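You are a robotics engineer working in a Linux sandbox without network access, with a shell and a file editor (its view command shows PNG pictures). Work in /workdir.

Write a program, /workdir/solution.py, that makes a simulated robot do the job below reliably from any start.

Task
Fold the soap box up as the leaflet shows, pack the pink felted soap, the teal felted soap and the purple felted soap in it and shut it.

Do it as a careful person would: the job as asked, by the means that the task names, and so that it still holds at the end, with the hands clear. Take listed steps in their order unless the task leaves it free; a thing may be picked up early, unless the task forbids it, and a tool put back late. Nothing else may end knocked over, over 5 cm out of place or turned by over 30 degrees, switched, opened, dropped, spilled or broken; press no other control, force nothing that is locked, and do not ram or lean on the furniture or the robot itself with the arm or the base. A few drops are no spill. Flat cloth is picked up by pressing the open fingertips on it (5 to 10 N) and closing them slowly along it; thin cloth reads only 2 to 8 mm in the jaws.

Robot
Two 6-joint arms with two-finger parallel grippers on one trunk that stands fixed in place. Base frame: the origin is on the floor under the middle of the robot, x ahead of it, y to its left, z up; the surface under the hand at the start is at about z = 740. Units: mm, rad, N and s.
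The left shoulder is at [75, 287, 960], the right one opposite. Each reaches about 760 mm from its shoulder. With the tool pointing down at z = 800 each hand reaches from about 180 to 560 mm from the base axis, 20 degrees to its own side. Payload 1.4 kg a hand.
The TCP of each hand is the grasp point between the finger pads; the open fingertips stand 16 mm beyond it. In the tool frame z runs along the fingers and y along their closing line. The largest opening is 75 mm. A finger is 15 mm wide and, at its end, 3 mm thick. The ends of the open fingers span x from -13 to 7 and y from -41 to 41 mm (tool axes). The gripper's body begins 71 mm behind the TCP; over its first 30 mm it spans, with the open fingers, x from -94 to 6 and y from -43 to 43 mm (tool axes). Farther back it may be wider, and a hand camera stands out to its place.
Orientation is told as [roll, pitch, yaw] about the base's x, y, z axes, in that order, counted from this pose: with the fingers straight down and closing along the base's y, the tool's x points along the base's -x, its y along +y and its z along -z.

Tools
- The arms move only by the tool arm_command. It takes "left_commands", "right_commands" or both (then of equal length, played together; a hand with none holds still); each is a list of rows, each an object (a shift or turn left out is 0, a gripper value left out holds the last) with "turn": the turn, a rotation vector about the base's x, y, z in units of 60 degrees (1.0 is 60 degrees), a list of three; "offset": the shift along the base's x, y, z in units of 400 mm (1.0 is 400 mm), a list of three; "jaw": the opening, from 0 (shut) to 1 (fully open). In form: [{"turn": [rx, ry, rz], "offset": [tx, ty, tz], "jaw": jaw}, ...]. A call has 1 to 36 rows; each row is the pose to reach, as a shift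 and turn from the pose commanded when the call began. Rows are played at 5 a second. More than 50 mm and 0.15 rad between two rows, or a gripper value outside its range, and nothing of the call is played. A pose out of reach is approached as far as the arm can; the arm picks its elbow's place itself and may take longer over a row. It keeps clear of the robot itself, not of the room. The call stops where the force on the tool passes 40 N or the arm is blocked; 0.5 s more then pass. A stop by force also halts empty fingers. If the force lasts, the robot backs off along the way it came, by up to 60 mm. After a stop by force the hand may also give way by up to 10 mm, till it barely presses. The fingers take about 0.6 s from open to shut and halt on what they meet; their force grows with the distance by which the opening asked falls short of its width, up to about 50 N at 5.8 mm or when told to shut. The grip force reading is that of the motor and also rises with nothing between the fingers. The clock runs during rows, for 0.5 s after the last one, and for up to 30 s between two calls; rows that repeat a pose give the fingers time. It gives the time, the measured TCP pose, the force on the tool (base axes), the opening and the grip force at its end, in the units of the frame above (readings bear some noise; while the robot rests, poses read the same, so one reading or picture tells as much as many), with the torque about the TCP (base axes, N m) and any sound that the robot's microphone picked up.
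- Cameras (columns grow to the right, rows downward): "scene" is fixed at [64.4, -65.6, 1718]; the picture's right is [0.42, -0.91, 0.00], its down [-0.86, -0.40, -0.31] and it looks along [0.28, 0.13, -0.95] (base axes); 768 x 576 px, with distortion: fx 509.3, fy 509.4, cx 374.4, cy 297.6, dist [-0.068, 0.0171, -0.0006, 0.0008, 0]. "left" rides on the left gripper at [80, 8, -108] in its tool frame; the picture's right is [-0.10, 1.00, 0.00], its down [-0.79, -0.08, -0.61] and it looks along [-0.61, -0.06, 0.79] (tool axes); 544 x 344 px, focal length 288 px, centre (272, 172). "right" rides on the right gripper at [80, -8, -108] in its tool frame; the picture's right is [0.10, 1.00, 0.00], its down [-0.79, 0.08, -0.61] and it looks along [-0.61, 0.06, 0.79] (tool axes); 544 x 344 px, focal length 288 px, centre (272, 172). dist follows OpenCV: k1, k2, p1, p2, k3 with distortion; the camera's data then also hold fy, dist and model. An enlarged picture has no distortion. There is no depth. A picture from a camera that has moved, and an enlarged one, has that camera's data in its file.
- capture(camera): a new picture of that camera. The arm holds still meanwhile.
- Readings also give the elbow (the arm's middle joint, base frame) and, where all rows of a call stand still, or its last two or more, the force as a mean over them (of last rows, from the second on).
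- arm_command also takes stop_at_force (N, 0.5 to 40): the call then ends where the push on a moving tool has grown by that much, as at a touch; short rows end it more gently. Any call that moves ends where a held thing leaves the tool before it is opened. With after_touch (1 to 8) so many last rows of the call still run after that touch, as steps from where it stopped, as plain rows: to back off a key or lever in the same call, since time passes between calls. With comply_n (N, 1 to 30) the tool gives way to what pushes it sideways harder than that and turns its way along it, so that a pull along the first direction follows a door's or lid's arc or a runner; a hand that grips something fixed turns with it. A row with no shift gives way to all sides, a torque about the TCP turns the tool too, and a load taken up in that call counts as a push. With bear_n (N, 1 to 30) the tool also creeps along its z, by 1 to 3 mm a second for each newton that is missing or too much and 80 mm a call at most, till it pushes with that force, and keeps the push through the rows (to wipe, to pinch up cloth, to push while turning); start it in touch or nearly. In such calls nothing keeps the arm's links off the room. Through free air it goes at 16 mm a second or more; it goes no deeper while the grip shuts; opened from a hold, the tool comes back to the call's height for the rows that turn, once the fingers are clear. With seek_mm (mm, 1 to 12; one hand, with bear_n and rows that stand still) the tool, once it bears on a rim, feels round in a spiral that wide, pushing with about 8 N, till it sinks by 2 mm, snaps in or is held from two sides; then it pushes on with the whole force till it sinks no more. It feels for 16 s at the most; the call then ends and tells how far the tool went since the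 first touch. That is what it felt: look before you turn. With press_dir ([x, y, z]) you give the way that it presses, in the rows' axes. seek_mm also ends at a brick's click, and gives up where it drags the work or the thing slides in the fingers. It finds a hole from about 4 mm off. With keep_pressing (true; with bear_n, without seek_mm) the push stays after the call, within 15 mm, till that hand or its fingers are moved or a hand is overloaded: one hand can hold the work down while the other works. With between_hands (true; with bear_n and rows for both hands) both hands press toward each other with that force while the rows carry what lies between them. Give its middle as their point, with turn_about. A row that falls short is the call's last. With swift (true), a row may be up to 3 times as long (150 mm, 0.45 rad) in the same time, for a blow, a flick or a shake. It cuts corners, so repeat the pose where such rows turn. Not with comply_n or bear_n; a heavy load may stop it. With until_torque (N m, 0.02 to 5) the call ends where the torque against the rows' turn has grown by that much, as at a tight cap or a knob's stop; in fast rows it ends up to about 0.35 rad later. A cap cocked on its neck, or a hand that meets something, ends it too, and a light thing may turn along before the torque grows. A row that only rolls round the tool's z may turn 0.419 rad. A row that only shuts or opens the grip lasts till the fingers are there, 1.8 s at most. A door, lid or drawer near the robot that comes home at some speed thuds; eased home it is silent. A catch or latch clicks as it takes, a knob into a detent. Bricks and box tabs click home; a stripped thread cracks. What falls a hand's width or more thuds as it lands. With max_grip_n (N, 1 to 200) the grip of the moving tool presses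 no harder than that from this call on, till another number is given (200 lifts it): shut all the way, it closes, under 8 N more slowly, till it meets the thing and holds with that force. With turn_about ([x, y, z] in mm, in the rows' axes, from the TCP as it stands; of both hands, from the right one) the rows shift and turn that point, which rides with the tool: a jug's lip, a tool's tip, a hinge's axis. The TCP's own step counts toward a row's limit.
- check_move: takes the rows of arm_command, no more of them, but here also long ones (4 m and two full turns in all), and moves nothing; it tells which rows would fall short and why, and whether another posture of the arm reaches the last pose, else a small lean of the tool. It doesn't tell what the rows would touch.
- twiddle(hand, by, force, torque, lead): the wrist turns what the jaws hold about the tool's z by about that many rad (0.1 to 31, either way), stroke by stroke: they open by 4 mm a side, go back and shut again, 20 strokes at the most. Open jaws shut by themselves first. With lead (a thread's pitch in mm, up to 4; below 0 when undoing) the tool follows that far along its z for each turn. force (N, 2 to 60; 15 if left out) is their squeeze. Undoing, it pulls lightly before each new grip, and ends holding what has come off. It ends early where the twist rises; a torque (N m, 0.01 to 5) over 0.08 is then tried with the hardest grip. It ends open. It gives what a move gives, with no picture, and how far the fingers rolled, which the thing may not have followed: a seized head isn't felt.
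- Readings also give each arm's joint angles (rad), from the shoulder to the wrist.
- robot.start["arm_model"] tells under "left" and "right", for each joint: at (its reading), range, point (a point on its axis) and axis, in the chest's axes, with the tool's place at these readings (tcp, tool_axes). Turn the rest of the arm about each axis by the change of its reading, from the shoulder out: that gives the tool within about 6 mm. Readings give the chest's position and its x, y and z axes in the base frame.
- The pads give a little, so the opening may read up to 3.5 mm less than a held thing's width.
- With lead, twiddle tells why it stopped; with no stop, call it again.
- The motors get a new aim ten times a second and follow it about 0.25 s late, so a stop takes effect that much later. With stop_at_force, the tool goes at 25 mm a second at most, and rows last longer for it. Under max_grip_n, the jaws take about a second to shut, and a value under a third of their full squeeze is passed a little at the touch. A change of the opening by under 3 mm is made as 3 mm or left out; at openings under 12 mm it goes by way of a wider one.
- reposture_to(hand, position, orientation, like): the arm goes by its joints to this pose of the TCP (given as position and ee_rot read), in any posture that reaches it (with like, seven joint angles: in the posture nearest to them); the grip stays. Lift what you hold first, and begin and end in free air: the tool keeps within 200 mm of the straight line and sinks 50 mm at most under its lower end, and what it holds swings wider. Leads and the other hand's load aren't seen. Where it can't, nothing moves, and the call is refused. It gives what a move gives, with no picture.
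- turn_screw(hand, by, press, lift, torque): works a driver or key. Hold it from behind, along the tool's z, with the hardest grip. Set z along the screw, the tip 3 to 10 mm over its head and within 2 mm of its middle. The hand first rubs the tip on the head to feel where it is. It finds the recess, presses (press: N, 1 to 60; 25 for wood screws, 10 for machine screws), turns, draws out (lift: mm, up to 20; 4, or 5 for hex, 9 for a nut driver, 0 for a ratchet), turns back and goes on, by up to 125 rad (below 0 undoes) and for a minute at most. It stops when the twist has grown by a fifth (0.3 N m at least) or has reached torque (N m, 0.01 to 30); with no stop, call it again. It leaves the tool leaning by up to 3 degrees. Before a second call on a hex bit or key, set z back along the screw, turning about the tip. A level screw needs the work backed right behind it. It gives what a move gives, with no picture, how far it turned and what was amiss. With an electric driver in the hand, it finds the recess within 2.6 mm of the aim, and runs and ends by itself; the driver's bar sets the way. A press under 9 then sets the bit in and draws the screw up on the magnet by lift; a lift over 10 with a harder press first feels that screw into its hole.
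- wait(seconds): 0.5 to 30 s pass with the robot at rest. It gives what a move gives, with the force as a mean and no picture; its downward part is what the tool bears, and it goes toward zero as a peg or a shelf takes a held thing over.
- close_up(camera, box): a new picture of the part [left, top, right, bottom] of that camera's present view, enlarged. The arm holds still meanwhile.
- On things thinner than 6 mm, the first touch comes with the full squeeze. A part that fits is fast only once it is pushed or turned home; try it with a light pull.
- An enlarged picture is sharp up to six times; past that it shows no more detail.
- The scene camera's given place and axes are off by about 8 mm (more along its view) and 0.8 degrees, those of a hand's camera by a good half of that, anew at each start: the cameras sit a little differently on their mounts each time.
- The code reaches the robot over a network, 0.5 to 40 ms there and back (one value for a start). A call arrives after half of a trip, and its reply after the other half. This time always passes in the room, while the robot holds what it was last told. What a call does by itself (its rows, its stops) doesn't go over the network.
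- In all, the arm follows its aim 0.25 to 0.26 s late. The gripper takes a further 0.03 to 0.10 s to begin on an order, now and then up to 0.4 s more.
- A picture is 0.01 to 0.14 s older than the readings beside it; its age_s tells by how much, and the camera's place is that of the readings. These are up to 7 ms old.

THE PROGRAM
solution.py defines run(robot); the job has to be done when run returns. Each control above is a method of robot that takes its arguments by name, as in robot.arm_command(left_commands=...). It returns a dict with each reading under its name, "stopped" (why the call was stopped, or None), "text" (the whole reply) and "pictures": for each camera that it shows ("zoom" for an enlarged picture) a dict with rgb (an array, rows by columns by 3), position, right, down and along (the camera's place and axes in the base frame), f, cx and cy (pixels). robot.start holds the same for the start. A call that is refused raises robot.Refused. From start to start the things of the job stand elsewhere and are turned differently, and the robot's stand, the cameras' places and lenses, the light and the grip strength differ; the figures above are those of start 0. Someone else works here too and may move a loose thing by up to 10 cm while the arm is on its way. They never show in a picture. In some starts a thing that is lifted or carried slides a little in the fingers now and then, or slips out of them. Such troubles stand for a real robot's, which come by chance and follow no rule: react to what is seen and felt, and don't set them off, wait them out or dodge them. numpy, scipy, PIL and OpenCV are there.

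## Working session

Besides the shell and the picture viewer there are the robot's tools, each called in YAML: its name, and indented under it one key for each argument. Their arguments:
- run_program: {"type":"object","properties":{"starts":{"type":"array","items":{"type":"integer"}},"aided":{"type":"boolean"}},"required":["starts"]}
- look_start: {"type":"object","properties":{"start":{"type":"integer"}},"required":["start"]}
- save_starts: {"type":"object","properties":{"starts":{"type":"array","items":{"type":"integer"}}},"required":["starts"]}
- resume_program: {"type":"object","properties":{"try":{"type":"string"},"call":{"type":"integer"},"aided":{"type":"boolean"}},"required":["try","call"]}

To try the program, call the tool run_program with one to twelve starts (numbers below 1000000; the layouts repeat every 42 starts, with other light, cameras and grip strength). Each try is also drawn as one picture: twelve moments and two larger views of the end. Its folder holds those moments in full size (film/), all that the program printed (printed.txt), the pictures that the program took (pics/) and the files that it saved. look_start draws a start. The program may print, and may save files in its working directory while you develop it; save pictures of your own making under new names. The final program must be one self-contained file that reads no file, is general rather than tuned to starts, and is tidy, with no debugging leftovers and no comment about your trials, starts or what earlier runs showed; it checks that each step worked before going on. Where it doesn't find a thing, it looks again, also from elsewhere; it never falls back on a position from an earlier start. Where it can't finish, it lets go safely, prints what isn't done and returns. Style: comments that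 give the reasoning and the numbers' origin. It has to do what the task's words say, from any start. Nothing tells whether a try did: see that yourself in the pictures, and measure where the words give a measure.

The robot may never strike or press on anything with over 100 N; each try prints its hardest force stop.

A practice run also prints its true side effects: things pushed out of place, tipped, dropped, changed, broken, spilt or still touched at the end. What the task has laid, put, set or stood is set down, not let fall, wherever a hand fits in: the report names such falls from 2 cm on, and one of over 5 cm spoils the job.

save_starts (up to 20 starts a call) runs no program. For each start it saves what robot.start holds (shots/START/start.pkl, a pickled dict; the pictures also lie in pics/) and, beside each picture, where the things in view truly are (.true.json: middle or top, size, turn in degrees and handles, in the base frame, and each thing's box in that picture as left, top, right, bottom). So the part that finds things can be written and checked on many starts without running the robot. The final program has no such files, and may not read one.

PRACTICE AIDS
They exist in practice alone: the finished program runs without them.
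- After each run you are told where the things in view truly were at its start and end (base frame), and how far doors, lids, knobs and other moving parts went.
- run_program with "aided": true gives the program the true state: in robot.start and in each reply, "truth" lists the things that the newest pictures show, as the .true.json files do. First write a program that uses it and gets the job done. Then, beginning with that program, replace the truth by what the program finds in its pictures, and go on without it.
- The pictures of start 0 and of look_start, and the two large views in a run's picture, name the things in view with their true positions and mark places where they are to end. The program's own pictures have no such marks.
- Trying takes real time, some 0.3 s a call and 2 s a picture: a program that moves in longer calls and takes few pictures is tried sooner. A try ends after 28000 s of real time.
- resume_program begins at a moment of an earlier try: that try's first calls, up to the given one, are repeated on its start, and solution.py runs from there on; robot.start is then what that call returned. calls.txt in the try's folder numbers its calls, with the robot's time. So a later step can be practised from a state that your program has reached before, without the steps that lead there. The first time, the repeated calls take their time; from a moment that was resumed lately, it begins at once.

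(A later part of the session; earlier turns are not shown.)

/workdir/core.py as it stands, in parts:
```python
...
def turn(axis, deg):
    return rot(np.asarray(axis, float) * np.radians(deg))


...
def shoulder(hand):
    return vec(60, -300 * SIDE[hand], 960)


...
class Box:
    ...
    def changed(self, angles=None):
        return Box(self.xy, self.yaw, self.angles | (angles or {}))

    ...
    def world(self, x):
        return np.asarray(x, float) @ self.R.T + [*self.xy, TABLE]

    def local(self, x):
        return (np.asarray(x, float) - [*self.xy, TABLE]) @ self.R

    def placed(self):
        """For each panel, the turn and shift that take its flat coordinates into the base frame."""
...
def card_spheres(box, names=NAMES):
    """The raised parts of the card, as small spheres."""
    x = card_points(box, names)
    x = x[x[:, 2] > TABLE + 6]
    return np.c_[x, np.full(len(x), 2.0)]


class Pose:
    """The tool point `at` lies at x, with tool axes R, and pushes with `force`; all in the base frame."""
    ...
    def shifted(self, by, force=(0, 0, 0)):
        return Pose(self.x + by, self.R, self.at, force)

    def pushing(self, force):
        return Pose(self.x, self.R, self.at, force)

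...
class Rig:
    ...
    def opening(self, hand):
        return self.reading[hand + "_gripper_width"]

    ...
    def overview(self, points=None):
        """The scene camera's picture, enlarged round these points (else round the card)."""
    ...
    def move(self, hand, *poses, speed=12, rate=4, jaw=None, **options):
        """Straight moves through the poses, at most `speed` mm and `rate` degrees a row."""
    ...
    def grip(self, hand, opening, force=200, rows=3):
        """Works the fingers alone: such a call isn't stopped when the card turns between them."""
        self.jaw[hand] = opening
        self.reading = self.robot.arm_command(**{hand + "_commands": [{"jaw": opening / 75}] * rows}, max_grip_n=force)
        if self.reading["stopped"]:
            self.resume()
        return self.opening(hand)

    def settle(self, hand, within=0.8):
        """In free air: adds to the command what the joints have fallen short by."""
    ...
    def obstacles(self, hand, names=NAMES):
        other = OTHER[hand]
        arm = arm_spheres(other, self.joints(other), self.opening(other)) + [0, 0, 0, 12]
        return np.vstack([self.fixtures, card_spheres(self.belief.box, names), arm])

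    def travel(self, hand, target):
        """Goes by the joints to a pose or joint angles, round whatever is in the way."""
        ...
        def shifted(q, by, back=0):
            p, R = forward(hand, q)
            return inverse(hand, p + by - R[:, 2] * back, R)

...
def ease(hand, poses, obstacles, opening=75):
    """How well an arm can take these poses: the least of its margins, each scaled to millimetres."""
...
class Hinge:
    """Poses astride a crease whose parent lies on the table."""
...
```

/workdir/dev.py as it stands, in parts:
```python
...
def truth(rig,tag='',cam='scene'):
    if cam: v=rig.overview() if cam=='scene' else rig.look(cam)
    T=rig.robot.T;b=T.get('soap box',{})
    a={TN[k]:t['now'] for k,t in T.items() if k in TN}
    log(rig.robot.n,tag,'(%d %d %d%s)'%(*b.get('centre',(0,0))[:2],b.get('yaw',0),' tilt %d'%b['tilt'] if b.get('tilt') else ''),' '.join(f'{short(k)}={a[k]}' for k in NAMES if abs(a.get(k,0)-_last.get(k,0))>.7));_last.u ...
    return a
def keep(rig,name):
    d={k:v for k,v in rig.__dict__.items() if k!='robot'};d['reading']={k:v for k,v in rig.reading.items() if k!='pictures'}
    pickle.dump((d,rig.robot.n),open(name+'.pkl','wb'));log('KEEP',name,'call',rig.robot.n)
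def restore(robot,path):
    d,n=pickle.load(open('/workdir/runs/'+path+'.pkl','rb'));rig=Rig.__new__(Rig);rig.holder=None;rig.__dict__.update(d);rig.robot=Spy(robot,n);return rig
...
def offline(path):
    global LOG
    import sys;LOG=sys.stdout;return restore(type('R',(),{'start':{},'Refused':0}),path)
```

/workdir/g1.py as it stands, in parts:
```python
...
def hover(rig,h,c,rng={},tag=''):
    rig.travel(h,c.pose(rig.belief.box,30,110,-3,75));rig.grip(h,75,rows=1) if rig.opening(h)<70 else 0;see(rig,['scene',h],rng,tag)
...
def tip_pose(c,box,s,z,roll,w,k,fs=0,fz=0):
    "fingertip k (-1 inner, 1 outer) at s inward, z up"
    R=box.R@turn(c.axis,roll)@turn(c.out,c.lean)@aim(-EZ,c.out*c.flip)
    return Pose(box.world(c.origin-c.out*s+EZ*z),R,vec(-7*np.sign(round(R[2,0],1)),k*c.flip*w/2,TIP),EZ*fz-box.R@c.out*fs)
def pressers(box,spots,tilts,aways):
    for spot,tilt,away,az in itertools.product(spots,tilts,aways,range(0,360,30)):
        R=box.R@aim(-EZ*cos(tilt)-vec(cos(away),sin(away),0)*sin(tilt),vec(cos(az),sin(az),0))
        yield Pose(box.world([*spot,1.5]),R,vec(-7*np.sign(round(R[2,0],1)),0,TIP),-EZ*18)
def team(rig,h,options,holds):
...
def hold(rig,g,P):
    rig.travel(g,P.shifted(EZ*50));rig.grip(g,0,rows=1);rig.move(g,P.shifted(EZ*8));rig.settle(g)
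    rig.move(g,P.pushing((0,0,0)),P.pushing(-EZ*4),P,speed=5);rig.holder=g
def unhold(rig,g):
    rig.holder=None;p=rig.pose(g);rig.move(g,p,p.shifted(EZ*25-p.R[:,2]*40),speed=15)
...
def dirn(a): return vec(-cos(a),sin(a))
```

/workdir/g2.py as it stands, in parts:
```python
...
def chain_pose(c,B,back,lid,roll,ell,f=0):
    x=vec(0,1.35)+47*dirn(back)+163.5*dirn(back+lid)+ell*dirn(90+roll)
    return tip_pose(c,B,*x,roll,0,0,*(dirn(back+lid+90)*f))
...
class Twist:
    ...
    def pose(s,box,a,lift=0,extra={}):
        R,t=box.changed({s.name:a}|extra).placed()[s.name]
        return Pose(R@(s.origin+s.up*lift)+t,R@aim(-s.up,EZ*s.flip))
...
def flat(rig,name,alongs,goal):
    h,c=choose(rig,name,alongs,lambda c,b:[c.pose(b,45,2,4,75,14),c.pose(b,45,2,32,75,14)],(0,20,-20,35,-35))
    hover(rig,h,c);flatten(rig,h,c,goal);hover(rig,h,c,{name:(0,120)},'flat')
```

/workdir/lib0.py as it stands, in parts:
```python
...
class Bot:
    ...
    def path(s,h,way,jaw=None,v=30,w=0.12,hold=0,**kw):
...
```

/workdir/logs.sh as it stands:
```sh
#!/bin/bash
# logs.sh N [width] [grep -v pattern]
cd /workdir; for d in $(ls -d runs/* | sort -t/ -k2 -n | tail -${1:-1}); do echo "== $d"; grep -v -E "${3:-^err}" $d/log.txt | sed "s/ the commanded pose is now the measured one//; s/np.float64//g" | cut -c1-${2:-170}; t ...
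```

```bash
cd /workdir; cat > g3.py <<'E'
import sys;sys.path.insert(0,'/workdir')
from g2 import *
SEATS=[(0,44,0),(34,-26,90),(-34,-26,90)]
def soap_pose(xy,yaw,z,fl,le,ro=0):
    return Pose([*xy,z],turn(EZ,yaw)@turn(EX,ro)@turn(EY,le)@aim(-EZ,EY*fl),(0,0,10))
def plan_pack(rig,xy,yaw,seat,h='right'):
    B=rig.belief.box;ob=np.vstack([rig.fixtures,card_spheres(B)]);best=(-1e9,)
    for fl,le,ro in itertools.product((1,-1),(0,15,-15,30,-30),(0,8,-8)):
        P=soap_pose(xy,yaw,755,fl,le,ro);e=ease(h,[P,P.shifted(EZ*50)],ob,62)[0]
        if e<0: continue
        for t,ro2 in itertools.product((0,180),(0,8,-8)):
            Q=soap_pose(B.world([*seat[:2],0])[:2],B.yaw+seat[2]+t,754.5,fl,le,ro2);f=ease(h,[Q,Q.shifted(EZ*60)],ob,56)[0]
            sc=min(e,f,12)-abs(le)/6-abs(ro)/2-abs(ro2)/2
            if sc>best[0]: best=(sc,P,Q,(fl,le,ro,t,ro2,e,f))
    log('plan',best[0],best[-1]);return best
def pack1(rig,name,seat,h='right'):
    T=rig.robot.T[name+' felted soap'];best=plan_pack(rig,np.array(T['centre'][:2])+[5,0],T['yaw'],seat)
    if best[0]<-10: return False
    _,P,Q,_=best
    rig.travel(h,P.shifted(EZ*60));rig.move(h,P.shifted(EZ*20),jaw=66);rig.settle(h,1.5);rig.move(h,P);rig.grip(h,0,20,rows=6);log('grip',rig.opening(h),rig.reading[h+'_gripper_force'])
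    rig.move(h,P.shifted(EZ*70));rig.travel(h,Q.shifted(EZ*75));rig.move(h,Q.shifted(EZ*8));rig.settle(h,1.5);rig.move(h,Q);rig.grip(h,57);rig.move(h,Q.shifted(EZ*70));rig.overview()
    log(name,rig.belief.box.local(rig.robot.T[name+' felted soap']['centre']));return True
def pull(rig,name,by,h='right',F=6):
    T=rig.robot.T[name+' felted soap'];x=vec(*T['centre'][:2],767)+[5,0,0];d=turn(EZ,T['yaw'])@EY;d*=np.sign(d@(x-shoulder(h)));best=(-1e9,)
    for tilt,fl in itertools.product((20,30,40,50),(1,-1)):
        R=aim(d*sin(tilt)-EZ*cos(tilt),np.cross(EZ,d)*fl);P=Pose(x+EZ,R,(-7*np.sign(R[2,0]),0,TIP),-EZ*F)
        e=ease(h,[P,P.shifted(EZ*30),P.shifted(-d*by,P.force)],rig.fixtures,30)[0]
        if min(e,10)-tilt/10>best[0]: best=(min(e,10)-tilt/10,P,tilt)
    P=best[1];log('pull',best[0],best[2]);rig.travel(h,P.shifted(EZ*30));rig.move(h,P.shifted(EZ*6),jaw=30,max_grip_n=200);rig.settle(h,1.5)
    rig.move(h,P.pushing((0,0,0)),P,speed=4);log(rig.pose(h).x);f=-EZ*F-d*F*.4
    rig.move(h,P.shifted(-d*10,f),P.shifted(-d*by,f),speed=8);log(rig.pose(h).x);p=rig.pose(h);rig.move(h,p,p.shifted(EZ*40));rig.travel(h,PARKED[h]);rig.robot.capture(camera='scene');log(rig.robot.T[name+' felted soap']['centre'],rig.robot.T.get('soap tray'))
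def raise_path(c,B,ell,flap,end=55,n=16):
    return [chain_pose(c,B,a,a/8,a*9/8+np.interp(a,[0,20],[flap,flap-12])-90,ell,np.interp(a,[0,20],[0,.8])) for a in np.linspace(0,end,n)]
def push_pose(c,B,al,f=0,deep=0):
    b=min(al,90);x=vec(0,1.35)+47*dirn(b)+140*dirn(al)+(2.5-deep)*dirn(al-90)
    return tip_pose(c,B,*x,-np.interp(al,[30,90,180],[58,40,10]),0,0,*(dirn(al+90)*f))
def reraise(rig):
    box=rig.belief.box;opts=[];h='left';a0=box.angles['flap']
    for fl,le in itertools.product((1,-1),(0,15,-15)):
        c=Hinge('back',0,fl,le);opts.append((c,raise_path(c,box,14,a0,n=5),30))
    c,P=team(rig,'left',opts,[p.shifted(EZ*23,p.force*.6) for p in pressers(box,[(-34,-26),(34,-26)],(25,35),(240,270,300))])
    cf=Hinge('flap',0,c.flip,c.lean);hover(rig,h,cf);B=rig.belief.box
    hold(rig,'right',Pose(B.world(box.local(P.x)),B.R@box.R.T@P.R,P.at,P.force))
    ps=raise_path(c,B,14,a0);p=ps[0]
    rig.move(h,p.shifted(-p.R[:,2]*45),jaw=36,max_grip_n=200);rig.move(h,p);rig.settle(h,1.5);rig.grip(h,0,rows=4);log(' pinch',rig.opening(h));truth(rig,'',h)
    rig.move(h,*ps,speed=20);rig.robot.wait(seconds=3);truth(rig,'raised');rig.move(h,ps[-5].pushing((0,0,0)),speed=20)
    rig.grip(h,40);p=rig.pose(h);rig.move(h,p,p.shifted(-p.R[:,2]*50),speed=20);truth(rig,'let go')
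def shut(rig):
    h='left';B=rig.belief.box;a0=B.angles['back']+B.angles['lid'];best=(-1e9,)
    for fl,le in itertools.product((1,-1),(0,15,-15,30,-30)):
        c=Hinge('back',0,fl,le);e=ease(h,[push_pose(c,B,a,1.5) for a in np.linspace(a0-10,180,10)],rig.fixtures,0)[0]
        if min(e,15)-abs(le)/4>best[0]: best=(min(e,15)-abs(le)/4,c)
    c=best[1];log('shut',best[0],c.flip,c.lean,a0);P=push_pose(c,B,a0-8)
    rig.travel(h,P.shifted(-P.R[:,2]*60));rig.move(h,P,jaw=0,max_grip_n=200)
    go=lambda a,b,f=1.2:rig.move(h,*[push_pose(c,B,x,f) for x in np.linspace(a,b,int(abs(b-a)/5)+2)[1:]],speed=15)
    go(a0-8,90);truth(rig,'90');go(90,115);truth(rig,'115');unhold(rig,'right');rig.travel('right',PARKED['right']);keep(rig,'115')
    for a,b in((115,135),(135,155),(155,165),(165,172),(172,180)):
        go(a,b);truth(rig,b)
    for F in(5,10,18):
        rig.move(h,push_pose(c,B,180,F),speed=4);truth(rig,F)
    keep(rig,'pressed');p=rig.pose(h);rig.move(h,p,p.shifted(EZ*60),speed=10);rig.travel(h,PARKED[h]);truth(rig,'end')
E
cat > solution.py <<'E'
import sys;sys.path.insert(0,'/workdir')
from g3 import *
def run(robot):
    rig=restore(robot,'059_start25/far');rig.travel('left',PARKED['left']);rig.robot.capture(camera='scene');see(rig,['scene'])
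    pack1(rig,'pink',SEATS[0]);pack1(rig,'teal',SEATS[1]);keep(rig,'two');pull(rig,'purple',100);keep(rig,'pulled')
    if not pack1(rig,'purple',SEATS[2]): return
    rig.travel('right',PARKED['right']);keep(rig,'packed')
    reraise(rig);see(rig,['scene']);keep(rig,'raised')
E
cat > e24.py <<'E'
from g3 import *
rig=offline('059_start25/far');B=box=rig.belief.box
for xy,s in zip(((490,-131),(574,-140),(559,-140)),SEATS): plan_pack(rig,xy,-97,s)
opts=[]
for fl,le in itertools.product((1,-1),(0,15,-15)):
    c=Hinge('back',0,fl,le);opts.append((c,raise_path(c,box,14,94,n=5),30));print(fl,le,ease('left',opts[-1][1],rig.fixtures,30)[0],ease('left',[push_pose(c,B,a,1.5) for a in np.linspace(20,180,10)],rig.fixtures,0)[0])
c,P=team(rig,'left',opts,[p.shifted(EZ*23,p.force*.6) for p in pressers(box,[(-34,-26),(34,-26)],(25,35),(240,270,300))])
E
python3 e24.py
```

```text
plan -1000.0 (1, 0, 0, 0, 0, np.float64(9.807531389896923), -1000)
plan 7.0 (-1, 30, 0, 180, 0, np.float64(60.58330249197684), np.float64(17.43211942300296))
plan 7.0 (-1, 30, 0, 180, 0, np.float64(60.58330249197695), np.float64(17.432119423002987))
1 0 42.35417214879058 -1000
1 15 -1000 -1000
1 -15 74.63625238628686 -1000
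-1 0 -1000 -1000
-1 15 -1000 -1000
-1 -15 -1000 -1000
team 2 73 12.2 1 0 [ 0.  86.5  0. ] [-34.  -26.   24.5] [ 0.   0.4 -0.9] [ 0.8 -0.5 -0.2]
```

```bash
cd /workdir; sed -i 's/^SEATS=.*/SEATS=[(0,-33,0),(34,36,90),(-34,36,90)]/; s/pressers(box,\[(-34,-26),(34,-26)\]/pressers(box,[(-15,-30),(15,-30)]/' g3.py; cat > e24.py <<'E'
from g3 import *
rig=offline('059_start25/far');B=box=rig.belief.box
for xy,s in zip(((490,-131),(574,-140),(559,-140)),SEATS): plan_pack(rig,xy,-97,s)
for fl,le in itertools.product((1,-1),(0,15,-15,30,-30,-45)):
    c=Hinge('back',0,fl,le);print(fl,le,[round(ease('left',[push_pose(c,B,a,1.5)],rig.fixtures,0)[0]) for a in np.linspace(20,180,9)])
E
python3 e24.py
```

```text
plan 6.9 (-1, 0, 0, 0, 8, np.float64(68.0), np.float64(10.939964634382576))
plan -1000.0 (1, 0, 0, 0, 0, np.float64(20.487715758026887), -1000)
plan -0.0 (-1, 30, 0, 180, 8, np.float64(60.58330249197695), np.float64(8.97652766353401))
1 0 [-1000, -1000, -1000, -1000, 2, 47, 85, 119, 107]
1 15 [-1000, -1000, -1000, -1000, -1000, -1000, 13, 46, 72]
1 -15 [-1000, -1000, -1000, 24, 75, 118, 126, 117, 88]
1 30 [-1000, -1000, -1000, -1000, -1000, -1000, -1000, -1000, -1000]
1 -30 [-1000, 0, 54, 108, 119, 107, 97, 89, 60]
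1 -45 [54, 66, 80, 105, 99, 87, 77, 45, 42]
-1 0 [-1000, -1000, -1000, -1000, -1000, -1000, -1000, -1000, -1000]
-1 15 [-1000, -1000, -1000, -1000, -1000, -1000, -1000, -1000, -1000]
-1 -15 [-1000, -1000, -1000, -1000, -1000, -1000, -1000, -1000, -1000]
-1 30 [-1000, -1000, -1000, -1000, -1000, -1000, -1000, -1000, -1000]
-1 -30 [-1000, -1000, -1000, -1000, -1000, -1000, -1000, -1000, -1000]
-1 -45 [-1000, -1000, -1000, -1000, -1000, -1000, -1000, -1000, -1000]
```

```bash
cd /workdir; python3 - <<'E'
s=open('g3.py').read()
s=s.replace("(0,15,-15,30,-30),(0,8,-8)):\n        P=","(0,15,-15,30,-30,40,-40),(0,8,-8)):\n        P=")
s=s.replace("    return tip_pose(c,B,*x,-np.interp(al","    c.lean=np.interp(al,[30,90,180],[-42,-28,-8])\n    return tip_pose(c,B,*x,-np.interp(al").replace("(1,-1),(0,15,-15,30,-30)):\n        c=Hinge","(1,-1),(0,)):\n        c=Hinge")
open('g3.py','w').write(s)
E
python3 e24.py | head -4; cat >> solution.py <<'E'
    shut(rig)
E
```

```text
plan 6.9 (-1, 0, 0, 0, 8, np.float64(68.0), np.float64(10.939964634382576))
plan -2.9 (-1, 40, 0, 180, 0, np.float64(34.73489273367852), np.float64(3.7846653160639594))
plan -0.0 (-1, 30, 0, 180, 8, np.float64(60.58330249197695), np.float64(8.97652766353401))
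1 0 [58, 68, 86, 110, 127, 123, 122, 123, 109]
```

resume_program:
  try: "059_start25"
  call: 722
  aided: true

```text
start 25: the program crashed; ended at 1338 s after 94 calls; force stops 0; side effects: felted soap pink is still touched; picture: runs/060_start25/film.png
truly, at the start (base frame, mm): soap box middle [388.0, 188.0, 741.0], turned -5.0 degrees; pink felted soap middle [485.0, -131.0, 755.0], turned -97.0 degrees; soap box inside top [388.0, 190.0, 743.0], turned -5.0 degrees; teal felted soap middle [569.0, -140.0, 755.0], turned -97.0 degrees; purple felted soap middle [654.0, -150.0, 755.0], turned -97.0 degrees; soap box left front ear middle [268.0, 87.0, 741.0], turned to -0.0 degrees (shut 90.0, open 0.0); soap box left side middle [278.0, 199.0, 741.0], turned to 0.0 degrees (shut 90.0, open 0.0); soap box front wall middle [377.0, 79.0, 741.0], turned to -0.0 degrees (shut 90.0, open 0.0); soap box wall top middle [375.0, 52.0, 741.0], turned to -0.0 degrees (shut 90.0, open 0.0); soap box inner wall middle [372.0, 26.0, 741.0], turned to 0.0 degrees (shut 90.0, open 0.0); soap box left back ear middle [289.0, 308.0, 741.0], turned to 0.0 degrees (shut 90.0, open 0.0); soap box right front ear middle [487.0, 66.0, 741.0], turned to -0.0 degrees (shut 90.0, open 0.0); soap box back wall middle [398.0, 298.0, 741.0], turned to -0.0 degrees (shut 90.0, open 0.0); soap box right side middle [497.0, 178.0, 741.0], turned to 0.0 degrees (shut 90.0, open 0.0); soap box right back ear middle [508.0, 287.0, 741.0], turned to 0.0 degrees (shut 90.0, open 0.0); soap box left lid wing middle [309.0, 415.0, 741.0], turned to 0.0 degrees (shut 90.0, open 0.0)
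truly, at the end (base frame, mm): soap box middle [383.0, 190.0, 741.0], turned -13.0 degrees; pink felted soap middle [372.0, 161.0, 754.0], turned -13.0 degrees; teal felted soap middle [424.0, 222.0, 754.0], turned -102.0 degrees; purple felted soap middle [359.0, 237.0, 754.0], turned -103.0 degrees; soap box wall top middle [365.0, 108.0, 789.0], turned to 88.5 degrees (shut 90.0, open 0.0); soap box front wall middle [364.0, 105.0, 765.0], turned to 89.4 degrees (shut 90.0, open 0.0); soap box left side middle [299.0, 209.0, 765.0], turned to 89.1 degrees (shut 90.0, open 0.0); soap box right side middle [468.0, 170.0, 765.0], turned to 89.1 degrees (shut 90.0, open 0.0); soap box left back ear middle [343.0, 282.0, 765.0], turned to 94.2 degrees (shut 90.0, open 0.0); soap box right back ear middle [461.0, 256.0, 765.0], turned to 91.7 degrees (shut 90.0, open 0.0); soap box back wall middle [408.0, 297.0, 744.0], turned to 6.7 degrees (shut 90.0, open 0.0); soap box lid flap middle [450.0, 476.0, 797.0], turned to 78.0 degrees (shut 90.0, open 0.0); soap box lid middle [431.0, 398.0, 762.0], turned to 4.3 degrees (shut 90.0, open 0.0); soap box right lid wing middle [515.0, 378.0, 780.0], turned to 77.1 degrees (shut 90.0, open 0.0); soap box left lid wing middle [348.0, 417.0, 780.0], turned to 77.1 degrees (shut 90.0, open 0.0); leaflet middle [693.0, 311.0, 888.0], turned -84.0 degrees
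truly, parts that move: soap box left front ear turns from 90 (shut) to 0 (open) degrees: -0 at the start, -0 to 89.6 on the way, 89.6 at the end; soap box left side turns from 90 (shut) to 0 (open) degrees: 0 at the start, 0 to 89.1 on the way, 89.1 at the end; soap box front wall turns from 90 (shut) to 0 (open) degrees: -0 at the start, -0 to 89.4 on the way, 89.4 at the end; soap box wall top turns from 90 (shut) to 0 (open) degrees: -0 at the start, -0 to 88.6 on the way, 88.5 at the end; soap box inner wall turns from 90 (shut) to 0 (open) degrees: 0 at the start, 0 to 90.6 on the way, 90.6 at the end; soap box left back ear turns from 90 (shut) to 0 (open) degrees: 0 at the start, 0 to 94.6 on the way, 94.2 at the end; soap box right front ear turns from 90 (shut) to 0 (open) degrees: -0 at the start, -0 to -0 on the way, -0 at the end; soap box back wall turns from 90 (shut) to 0 (open) degrees: -0 at the start, -0 to 55.3 on the way, 6.7 at the end
Traceback (most recent call last):
  File "solution.py", line 9, in run
    shut(rig)
    ~~~~^^^^^
  File "/workdir/g3.py", line 55, in shut
    rig.travel(h,P.shifted(-P.R[:,2]*60));rig.move(h,P,jaw=0,max_grip_n=200)
    ~~~~~~~~~~^^^^^^^^^^^^^^^^^^^^^^^^^^^
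  File "/workdir/core.py", line 783, in travel
    raise GiveUp("a pose is out of reach")
core.GiveUp: a pose is out of reach
```

```bash
cd /workdir; ./logs.sh 1 200 'near \[|seen'
```

```text
== runs/060_start25
725  (384 189 -13) top=88.5 back=3.8 lid=2.7 flap=94.0 far=89.1 FBE=91.8 FW=77.2 near=89.1 NFE=89.6 NBE=94.2 NW=77.1
plan 6.9 (-1, 0, 0, 0, 8, (68.0), (10.939964634382463))
grip 47.7 17.0
pink [ -7.2 -34.9  14. ]
plan -2.9 (-1, 40, 0, 180, 0, (34.73489273367852), (3.7846653160638635))
grip 47.7 16.9
teal [30.  36.1 14. ]
KEEP two call 759
pull 6.0 40
[ 664.  -151.   770.1]
[ 564.5 -138.2  770.7]
[554.0, -138.0, 755.0] None
KEEP pulled call 769
plan -0.0 (-1, 30, 0, 180, 8, (60.58330249197684), (8.976527663534096))
grip 47.7 16.3
purple [-36.7  36.3  14. ]
KEEP packed call 789
team 2 79 12.3 1 0 [ 0.  86.5  0. ] [-15.  -30.   24.5] [ 0.3  0.5 -0.8] [-0.  -0.9 -0.5]
792  (384 189 -13) front=89.4 inner=90.6
 pinch 2.1
808  (384 189 -13) flap=90.1
811 raised (383 190 -13) back=55.3 lid=10.9 flap=76.8
815 let go (383 190 -13) back=6.7 lid=4.3 flap=78.0
816  (383 190 -13) 
KEEP raised call 816
shut -2.5 1 -8.0 11.0
    ~~~~~~~~~~^^^^^^^^^^^^^^^^^^^^^^^^^^^
  File "/workdir/core.py", line 783, in travel
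    raise GiveUp("a pose is out of reach")
core.GiveUp: a pose is out of reach
```

```bash
cd /workdir
cat >> g3.py <<'E'
def wing_pose(B,name,fl,al,gam,wing=88,lift=0,f=0):
    b=min(al*.88,90);R,t=B.changed({'back':b,'lid':al-b,name:wing}).placed()[name];o=EX*np.sign(PANELS[name][1][0]);z=-o*cos(gam)-EY*sin(gam)
    return Pose(R@(o*(82+17)+EY*248+EZ*CARD/2-z*lift)+t,R@aim(z,EZ*fl),force=B.R@vec(0,-sin(al),cos(al))*f)
def wing_path(B,name,fl,g0,g1,end=125,n=25):
    a0=B.angles['back']+B.angles['lid']
    return [wing_pose(B,name,fl,a,g,f=np.interp(a-a0,[0,20],[0,1.2])) for a,g in np.linspace((a0,g0),(end,g1),n)]
E
cat > e24.py <<'E'
from g3 import *
rig=offline('060_start25/raised');B=box=rig.belief.box
for B in (box,Box((380,130),0,box.angles)):
 for name,fl in itertools.product(('far wing','near wing'),(1,-1)):
  for g in (20,40,55,70): print(name,fl,g,[round(ease('left',[wing_pose(B,name,fl,a,g)],rig.fixtures,20)[0]) for a in np.linspace(5,125,7)])
E
python3 e24.py | sed 's/-1000/X/g'
```

```text
far wing 1 20 [X, 26, 66, 66, X, X, X]
far wing 1 40 [X, X, 47, 61, 32, X, X]
far wing 1 55 [X, X, 6, 47, 45, -4, X]
far wing 1 70 [X, X, X, 25, 47, 30, X]
far wing -1 20 [-4, 33, 75, 72, X, X, X]
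far wing -1 40 [X, 5, 50, 70, 35, X, X]
far wing -1 55 [X, X, 29, 59, 48, -3, X]
far wing -1 70 [X, X, X, 39, 51, 28, X]
near wing 1 20 [X, X, 49, 113, 60, X, X]
near wing 1 40 [X, X, 11, 87, 94, 24, X]
near wing 1 55 [X, X, X, 55, 101, 58, -2]
near wing 1 70 [X, X, X, 20, 99, 79, 40]
near wing -1 20 [67, 142, 140, 118, X, X, X]
near wing -1 40 [31, 94, 126, 128, 61, X, X]
near wing -1 55 [X, 42, 90, 111, 98, X, X]
near wing -1 70 [X, X, 49, 88, 97, 46, X]
far wing 1 20 [67, 89, 70, -4, X, X, X]
far wing 1 40 [31, 81, 77, 39, X, X, X]
far wing 1 55 [-2, 58, 73, 56, 3, X, X]
far wing 1 70 [X, 19, 61, 64, 35, X, X]
far wing -1 20 [52, 95, 70, -4, X, X, X]
far wing -1 40 [11, 64, 78, 35, X, X, X]
far wing -1 55 [X, 35, 75, 52, X, X, X]
far wing -1 70 [X, -2, 63, 61, 25, X, X]
near wing 1 20 [21, 91, 109, 53, X, X, X]
near wing 1 40 [X, 35, 109, 83, 19, X, X]
near wing 1 55 [X, X, 78, 95, 48, X, X]
near wing 1 70 [X, X, 32, 99, 71, 21, X]
near wing -1 20 [67, 104, 82, X, X, X, X]
near wing -1 40 [31, 88, 111, 41, X, X, X]
near wing -1 55 [3, 87, 112, 87, X, X, X]
near wing -1 70 [-42, 63, 104, 99, 29, X, X]
```

```bash
cd /workdir; cat >> g3.py <<'E'
def by_wing(rig,name,fl,g0,g1,end):
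    h='left';B=rig.belief.box;ps=wing_path(B,name,fl,g0,g1,end);a0=B.angles['back']+B.angles['lid'];log('ease',ease(h,ps,rig.obstacles(h,['base']),20)[0])
    W=lambda lift:wing_pose(B,name,fl,a0,g0,B.angles[name],lift)
    rig.travel(h,W(50));rig.move(h,W(30),jaw=36,max_grip_n=200);rig.move(h,W(0));rig.settle(h,1.5);rig.grip(h,0,20,rows=6);log(' pinch',rig.opening(h));truth(rig,'',h)
    rig.move(h,*ps[:13],speed=20);truth(rig,'half');rig.move(h,*ps[13:],speed=20);rig.robot.wait(seconds=7);truth(rig,'raised')
    rig.move(h,*[p.pushing(0*p.force) for p in ps[-2:-11:-1]],speed=20);truth(rig,'back')
    rig.grip(h,30);p=rig.pose(h);rig.move(h,p,p.shifted(-p.R[:,2]*60),speed=20);truth(rig,'let go')
E
cat > solution.py <<'E'
import sys;sys.path.insert(0,'/workdir')
from g3 import *
def run(robot):
    rig=restore(robot,'060_start25/raised')
    by_wing(rig,'near wing',-1,25,62,106);see(rig,['scene']);keep(rig,'raised')
    shut(rig)
E
```

```text
(no output)
```

resume_program:
  try: "060_start25"
  call: 816
  aided: true

```text
start 25: the program crashed; ended at 1355 s after 10 calls; force stops 0; side effects: soap box left dust is still touched; felted soap pink is still touched; soap box flap is still touched; picture: runs/061_start25/film.png
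truly, at the start (base frame, mm): soap box middle [388.0, 188.0, 741.0], turned -5.0 degrees; pink felted soap middle [485.0, -131.0, 755.0], turned -97.0 degrees; soap box inside top [388.0, 190.0, 743.0], turned -5.0 degrees; teal felted soap middle [569.0, -140.0, 755.0], turned -97.0 degrees; purple felted soap middle [654.0, -150.0, 755.0], turned -97.0 degrees; soap box left front ear middle [268.0, 87.0, 741.0], turned to -0.0 degrees (shut 90.0, open 0.0); soap box left side middle [278.0, 199.0, 741.0], turned to 0.0 degrees (shut 90.0, open 0.0); soap box front wall middle [377.0, 79.0, 741.0], turned to -0.0 degrees (shut 90.0, open 0.0); soap box wall top middle [375.0, 52.0, 741.0], turned to -0.0 degrees (shut 90.0, open 0.0); soap box inner wall middle [372.0, 26.0, 741.0], turned to 0.0 degrees (shut 90.0, open 0.0); soap box left back ear middle [289.0, 308.0, 741.0], turned to 0.0 degrees (shut 90.0, open 0.0); soap box right front ear middle [487.0, 66.0, 741.0], turned to -0.0 degrees (shut 90.0, open 0.0); soap box back wall middle [398.0, 298.0, 741.0], turned to -0.0 degrees (shut 90.0, open 0.0); soap box right side middle [497.0, 178.0, 741.0], turned to 0.0 degrees (shut 90.0, open 0.0); soap box right back ear middle [508.0, 287.0, 741.0], turned to 0.0 degrees (shut 90.0, open 0.0); soap box left lid wing middle [309.0, 415.0, 741.0], turned to 0.0 degrees (shut 90.0, open 0.0)
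truly, at the end (base frame, mm): soap box middle [383.0, 189.0, 741.0], turned -13.0 degrees; pink felted soap middle [372.0, 161.0, 754.0], turned -13.0 degrees; teal felted soap middle [424.0, 221.0, 754.0], turned -102.0 degrees; purple felted soap middle [359.0, 236.0, 754.0], turned -103.0 degrees; soap box left lid wing middle [325.0, 307.0, 874.0], turned to 86.6 degrees (shut 90.0, open 0.0); soap box wall top middle [365.0, 108.0, 789.0], turned to 88.5 degrees (shut 90.0, open 0.0); soap box front wall middle [364.0, 105.0, 765.0], turned to 89.4 degrees (shut 90.0, open 0.0); soap box left side middle [299.0, 209.0, 765.0], turned to 89.1 degrees (shut 90.0, open 0.0); soap box lid flap middle [411.0, 308.0, 953.0], turned to 78.3 degrees (shut 90.0, open 0.0); soap box lid middle [410.0, 305.0, 866.0], turned to -1.4 degrees (shut 90.0, open 0.0); soap box right side middle [468.0, 170.0, 765.0], turned to 89.1 degrees (shut 90.0, open 0.0); soap box left back ear middle [343.0, 282.0, 765.0], turned to 94.2 degrees (shut 90.0, open 0.0); soap box back wall middle [404.0, 279.0, 765.0], turned to 76.6 degrees (shut 90.0, open 0.0); soap box right back ear middle [461.0, 256.0, 765.0], turned to 91.7 degrees (shut 90.0, open 0.0); soap box right lid wing middle [490.0, 269.0, 874.0], turned to 77.1 degrees (shut 90.0, open 0.0); leaflet middle [693.0, 311.0, 888.0], turned -84.0 degrees
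truly, parts that move: soap box left front ear turns from 90 (shut) to 0 (open) degrees: -0 at the start, -0 to -0 on the way, -0 at the end; soap box left side turns from 90 (shut) to 0 (open) degrees: 0 at the start, 0 to 89.1 on the way, 89.1 at the end; soap box front wall turns from 90 (shut) to 0 (open) degrees: -0 at the start, -0 to 89.4 on the way, 89.4 at the end; soap box wall top turns from 90 (shut) to 0 (open) degrees: -0 at the start, -0 to 88.5 on the way, 88.5 at the end; soap box inner wall turns from 90 (shut) to 0 (open) degrees: 0 at the start, 0 to 90.6 on the way, 90.6 at the end; soap box left back ear turns from 90 (shut) to 0 (open) degrees: 0 at the start, 0 to 94.2 on the way, 94.2 at the end; soap box right front ear turns from 90 (shut) to 0 (open) degrees: -0 at the start, -0 to -0 on the way, -0 at the end; soap box back wall turns from 90 (shut) to 0 (open) degrees: -0 at the start, -0 to 76.6 on the way, 76.6 at the end
Traceback (most recent call last):
  File "solution.py", line 5, in run
    by_wing(rig,'near wing',-1,25,62,106);see(rig,['scene']);keep(rig,'raised')
    ~~~~~~~^^^^^^^^^^^^^^^^^^^^^^^^^^^^^^
  File "/workdir/g3.py", line 73, in by_wing
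    rig.move(h,*ps[:13],speed=20);truth(rig,'half');rig.move(h,*ps[13:],speed=20);rig.robot.wait(seconds=7);truth(rig,'raised')
                                                    ~~~~~~~~^^^^^^^^^^^^^^^^^^^^^
  File "/workdir/core.py", line 747, in move
    return self.follow(hand, steps, jaws, **options)
           ~~~~~~~~~~~^^^^^^^^^^^^^^^^^^^^^^^^^^^^^^
  File "/workdir/core.py", line 736, in follow
    return self.play(paths, None if jaws is None else {hand: np.clip(jaws, 0, 75)}, **options)
           ~~~~~~~~~^^^^^^^^^^^^^^^^^^^^^^^^^^^^^^^^^^^^^^^^^^^^^^^^^^^^^^^^^^^^^^^^^^^^^^^^^^
  File "/workdir/core.py", line 708, in play
    raise GiveUp("a row fell short")
core.GiveUp: a row fell short
```

```bash
cd /workdir; ./logs.sh 1 200 'near \[|seen'
```

```text
== runs/061_start25
ease -62.6
 pinch 2.4
823  (384 189 -13) front=89.4 top=88.5 inner=90.6 back=7.0 lid=4.2 flap=78.1 far=89.1 FBE=91.7 FW=77.1 near=89.1 NBE=94.2 NW=77.1
825 half (384 189 -13) back=53.7 lid=-1.4 NW=87.8
  TEXT 826 ['left hand out of reach, approached as far as the arm can: row 7 (row 7: the arm would meet the other arm; short by 4.0 mm and 0.017 rad)', 'the right forearm leant on something, up to 5 N
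           ~~~~~~~~~^^^^^^^^^^^^^^^^^^^^^^^^^^^^^^^^^^^^^^^^^^^^^^^^^^^^^^^^^^^^^^^^^^^^^^^^^^
  File "/workdir/core.py", line 708, in play
    raise GiveUp("a row fell short")
core.GiveUp: a row fell short
```

```bash
cd /workdir; sed -i "s/    by_wing(rig,'near wing'/    unhold(rig,'right');rig.travel('right',PARKED['right']);by_wing(rig,'near wing'/" solution.py; sed -i "s/;unhold(rig,'right');rig.travel('right',PARKED\['right'\]);keep(rig,'115')/;keep(rig,'115')/" g3.py; grep -c "unhold" g3.py
```

```text
0
```

resume_program:
  try: "060_start25"
  call: 816
  aided: true

```text
start 25: the program ran to its end; ended at 1429 s after 54 calls; force stops 4, the hardest at 43 N; side effects: none; picture: runs/062_start25/film.png
truly, at the start (base frame, mm): soap box middle [388.0, 188.0, 741.0], turned -5.0 degrees; pink felted soap middle [485.0, -131.0, 755.0], turned -97.0 degrees; soap box inside top [388.0, 190.0, 743.0], turned -5.0 degrees; teal felted soap middle [569.0, -140.0, 755.0], turned -97.0 degrees; purple felted soap middle [654.0, -150.0, 755.0], turned -97.0 degrees; soap box left front ear middle [268.0, 87.0, 741.0], turned to -0.0 degrees (shut 90.0, open 0.0); soap box left side middle [278.0, 199.0, 741.0], turned to 0.0 degrees (shut 90.0, open 0.0); soap box front wall middle [377.0, 79.0, 741.0], turned to -0.0 degrees (shut 90.0, open 0.0); soap box wall top middle [375.0, 52.0, 741.0], turned to -0.0 degrees (shut 90.0, open 0.0); soap box inner wall middle [372.0, 26.0, 741.0], turned to 0.0 degrees (shut 90.0, open 0.0); soap box left back ear middle [289.0, 308.0, 741.0], turned to 0.0 degrees (shut 90.0, open 0.0); soap box right front ear middle [487.0, 66.0, 741.0], turned to -0.0 degrees (shut 90.0, open 0.0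); soap box back wall middle [398.0, 298.0, 741.0], turned to -0.0 degrees (shut 90.0, open 0.0); soap box right side middle [497.0, 178.0, 741.0], turned to 0.0 degrees (shut 90.0, open 0.0); soap box right back ear middle [508.0, 287.0, 741.0], turned to 0.0 degrees (shut 90.0, open 0.0); soap box left lid wing middle [309.0, 415.0, 741.0], turned to 0.0 degrees (shut 90.0, open 0.0)
truly, at the end (base frame, mm): soap box middle [377.0, 115.0, 741.0], turned -9.0 degrees; pink felted soap middle [369.0, 87.0, 754.0], turned -8.0 degrees; soap box inside top [378.0, 117.0, 743.0], turned -9.0 degrees; teal felted soap middle [416.0, 151.0, 754.0], turned -98.0 degrees; purple felted soap middle [348.0, 160.0, 754.0], turned -97.0 degrees; soap box left lid wing middle [312.0, 263.0, 860.0], turned to 74.6 degrees (shut 90.0, open 0.0); soap box lid flap middle [402.0, 281.0, 936.0], turned to 78.1 degrees (shut 90.0, open 0.0); soap box lid middle [400.0, 265.0, 850.0], turned to 21.2 degrees (shut 90.0, open 0.0); soap box left back ear middle [330.0, 204.0, 765.0], turned to 94.6 degrees (shut 90.0, open 0.0); soap box right lid wing middle [484.0, 237.0, 860.0], turned to 74.5 degrees (shut 90.0, open 0.0); soap box back wall middle [393.0, 217.0, 758.0], turned to 45.7 degrees (shut 90.0, open 0.0); soap box left side middle [291.0, 128.0, 765.0], turned to 88.9 degrees (shut 90.0, open 0.0); soap box right back ear middle [449.0, 187.0, 765.0], turned to 92.2 degrees (shut 90.0, open 0.0)
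truly, parts that move: soap box left front ear turns from 90 (shut) to 0 (open) degrees: -0 at the start, -0 to 89.6 on the way, 89.6 at the end; soap box left side turns from 90 (shut) to 0 (open) degrees: 0 at the start, 0 to 89.1 on the way, 88.9 at the end; soap box front wall turns from 90 (shut) to 0 (open) degrees: -0 at the start, -0 to 89.4 on the way, 89.4 at the end; soap box wall top turns from 90 (shut) to 0 (open) degrees: -0 at the start, -0 to 88.5 on the way, 85.7 at the end; soap box inner wall turns from 90 (shut) to 0 (open) degrees: 0 at the start, 0 to 93.4 on the way, 93.4 at the end; soap box left back ear turns from 90 (shut) to 0 (open) degrees: 0 at the start, 0 to 95.4 on the way, 94.6 at the end; soap box right front ear turns from 90 (shut) to 0 (open) degrees: -0 at the start, -0 to -0 on the way, -0 at the end; soap box back wall turns from 90 (shut) to 0 (open) degrees: -0 at the start, -0 to 90.8 on the way, 45.7 at the end
```

```bash
cd /workdir; ./logs.sh 1 200 'near \[|seen'
```

```text
== runs/062_start25
ease 12.6
 pinch 2.4
826  (385 189 -13) front=89.4 top=88.5 back=7.0 lid=4.2 flap=78.1 far=89.1 FBE=91.7 FW=77.1 near=89.1 NBE=94.2 NW=77.0
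828 half (381 160 -6 tilt 9) back=36.6 NFE=89.6
831 raised (391 104 -5) back=56.1 lid=13.3 NW=80.8
833 back (376 142 -8 tilt 7) inner=90.6 back=39.2 lid=6.4 NW=79.8
836 let go (379 143 -10) back=6.2 lid=4.2 NW=77.3
837  (379 143 -10) 
KEEP raised call 837
shut -4.5 1 -8.0 10.4
841 90 (379 143 -10) back=73.1 lid=13.4
843 115 (379 143 -10) back=90.6 lid=14.4
KEEP 115 call 843
845 135 (379 143 -10) lid=36.2
847 155 (385 127 -10) lid=42.2 FBE=93.5 FW=76.3 NW=76.6
849 165 (385 127 -10) NBE=95.4
851 172 (385 127 -10) top=86.8 inner=92.3 FW=75.5 NW=75.7
  TEXT 852 ['stopped in row 2 (left hand): the force on the tool passed its limit at 41 N (the readings are from after the stop);']
855 180 (382 123 -10) top=85.9 inner=93.2 NBE=94.6
  TEXT 856 ['stopped in row 24 (left hand): the force on the tool passed its limit at 41 N (the readings are from after the stop);']
859 5 (382 123 -10) lid=41.2
  TEXT 860 ['stopped in row 22 (left hand): the force on the tool passed its limit at 41 N (the readings are from after the stop);']
863 10 (382 123 -10) lid=39.9 FW=74.6 NW=74.7
  TEXT 864 ['stopped in row 23 (left hand): the force on the tool passed its limit at 43 N (the readings are from after the stop);']
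867 18 (379 123 -9) lid=41.4 FBE=92.5
KEEP pressed call 867
870 end (377 115 -9) back=45.7 lid=21.2
```

```bash
cd /workdir
python3 - <<'E'
s=open('g3.py').read()
s=s.replace("""        go(a,b);truth(rig,b)
""","""        ok=go(a,b);t=truth(rig,b)
        if not ok or t['lid']<b-90-25: log('jam');return
""").replace("P=push_pose(c,B,a0-8)","a0=max(a0-8,1)+8;P=push_pose(c,B,a0-8)")
open('g3.py','w').write(s)
E
cat > solution.py <<'E'
import sys;sys.path.insert(0,'/workdir')
from g3 import *
def run(robot):
    rig=restore(robot,'060_start25/packed')
    for n in('near wing','far wing'): flat(rig,n,(215,200,230),172)
    flat(rig,'flap',(0,),184);keep(rig,'flat');a=rig.belief.angles
    if a['back']*210+a['lid']*163>12*57: shut(rig)
E
```

```text
(no output)
```

resume_program:
  try: "060_start25"
  call: 789
  aided: true

```text
start 25: the program ran to its end; ended at 1423 s after 74 calls; force stops 0; side effects: none; picture: runs/063_start25/film.png
truly, at the start (base frame, mm): soap box middle [388.0, 188.0, 741.0], turned -5.0 degrees; pink felted soap middle [485.0, -131.0, 755.0], turned -97.0 degrees; soap box inside top [388.0, 190.0, 743.0], turned -5.0 degrees; teal felted soap middle [569.0, -140.0, 755.0], turned -97.0 degrees; purple felted soap middle [654.0, -150.0, 755.0], turned -97.0 degrees; soap box left front ear middle [268.0, 87.0, 741.0], turned to -0.0 degrees (shut 90.0, open 0.0); soap box left side middle [278.0, 199.0, 741.0], turned to 0.0 degrees (shut 90.0, open 0.0); soap box front wall middle [377.0, 79.0, 741.0], turned to -0.0 degrees (shut 90.0, open 0.0); soap box wall top middle [375.0, 52.0, 741.0], turned to -0.0 degrees (shut 90.0, open 0.0); soap box inner wall middle [372.0, 26.0, 741.0], turned to 0.0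 degrees (shut 90.0, open 0.0); soap box left back ear middle [289.0, 308.0, 741.0], turned to 0.0 degrees (shut 90.0, open 0.0); soap box right front ear middle [487.0, 66.0, 741.0], turned to -0.0 degrees (shut 90.0, open 0.0); soap box back wall middle [398.0, 298.0, 741.0], turned to -0.0 degrees (shut 90.0, open 0.0); soap box right side middle [497.0, 178.0, 741.0], turned to 0.0 degrees (shut 90.0, open 0.0); soap box right back ear middle [508.0, 287.0, 741.0], turned to 0.0 degrees (shut 90.0, open 0.0); soap box left lid wing middle [309.0, 415.0, 741.0], turned to 0.0 degrees (shut 90.0, open 0.0)
truly, at the end (base frame, mm): soap box middle [383.0, 188.0, 741.0], turned -13.0 degrees; pink felted soap middle [371.0, 160.0, 754.0], turned -13.0 degrees; soap box inside top [383.0, 190.0, 743.0], turned -13.0 degrees; teal felted soap middle [423.0, 220.0, 754.0], turned -103.0 degrees; purple felted soap middle [359.0, 235.0, 754.0], turned -103.0 degrees; soap box lid flap middle [450.0, 472.0, 767.0], turned to 103.3 degrees (shut 90.0, open 0.0); soap box lid middle [432.0, 398.0, 745.0], turned to 2.1 degrees (shut 90.0, open 0.0); soap box right lid wing middle [513.0, 381.0, 764.0], turned to 90.0 degrees (shut 90.0, open 0.0); soap box left lid wing middle [353.0, 419.0, 764.0], turned to 91.0 degrees (shut 90.0, open 0.0); soap box back wall middle [408.0, 296.0, 742.0], turned to 0.3 degrees (shut 90.0, open 0.0); soap box right back ear middle [461.0, 255.0, 765.0], turned to 91.7 degrees (shut 90.0, open 0.0); soap box left back ear middle [343.0, 281.0, 765.0], turned to 94.2 degrees (shut 90.0, open 0.0); leaflet middle [693.0, 311.0, 888.0], turned -84.0 degrees; soap box right side middle [468.0, 168.0, 765.0], turned to 89.1 degrees (shut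 90.0, open 0.0); soap box left side middle [298.0, 208.0, 765.0], turned to 89.1 degrees (shut 90.0, open 0.0); soap box wall top middle [364.0, 107.0, 789.0], turned to 88.5 degrees (shut 90.0, open 0.0)
truly, parts that move: soap box left front ear turns from 90 (shut) to 0 (open) degrees: -0 at the start, -0 to 89.6 on the way, 89.6 at the end; soap box left side turns from 90 (shut) to 0 (open) degrees: 0 at the start, 0 to 89.1 on the way, 89.1 at the end; soap box front wall turns from 90 (shut) to 0 (open) degrees: -0 at the start, -0 to 89.4 on the way, 89.4 at the end; soap box wall top turns from 90 (shut) to 0 (open) degrees: -0 at the start, -0 to 88.5 on the way, 88.5 at the end; soap box inner wall turns from 90 (shut) to 0 (open) degrees: 0 at the start, 0 to 90.7 on the way, 90.7 at the end; soap box left back ear turns from 90 (shut) to 0 (open) degrees: 0 at the start, 0 to 94.2 on the way, 94.2 at the end; soap box right front ear turns from 90 (shut) to 0 (open) degrees: -0 at the start, -0 to -0 on the way, -0 at the end; soap box back wall turns from 90 (shut) to 0 (open) degrees: -0 at the start, -0 to 3.8 on the way, 0.3 at the end
```

```bash
cd /workdir; ./logs.sh 1 200 'near \[|seen|pressed|rolled'
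```

```text
== runs/063_start25
choose near wing left [-82. 200.   0.] 1 -20 22.9
792  (384 189 -13) top=88.5 back=3.8 lid=2.8 flap=94.0 far=89.1 FBE=91.7 FW=77.1 near=89.1 NFE=89.6 NBE=94.2 NW=77.1
 X 46.5
 closed [42.7  7.  17.6 23.2 29.8  0.1]
802  (384 189 -14) inner=90.6 back=-0.0 lid=0.0 NW=132.4
 flat [43.4  5.4 13.7 10.5 30.1  0.1]
805  (384 189 -14) NW=152.9
814 flat (384 189 -14) lid=2.2 NW=91.0
choose far wing left [ 82. 200.   0.] 1 0 23.6
817  (384 189 -14) 
 X 46.5
 closed [41.9  5.6 17.1 21.5 29.5  0. ]
826  (383 189 -13) lid=0.0 FW=131.0
 flat [41.5  3.4 12.   8.2 29.8  0.1]
829  (383 189 -13) FW=151.1
838 flat (383 188 -13) lid=2.1 FW=90.0
choose flap left [  0. 297.   0.] 1 -20 29.4
841  (383 188 -13) 
 X 45.0
 closed [44.8  6.6 20.3 21.7 28.8  0. ]
851  (383 188 -13) lid=-0.0 flap=136.3
 flat [41.   7.  11.5  7.1 29.5  0. ]
854  (383 188 -13) flap=172.0
863 flat (383 188 -13) lid=2.1 flap=103.3
KEEP flat call 863
```

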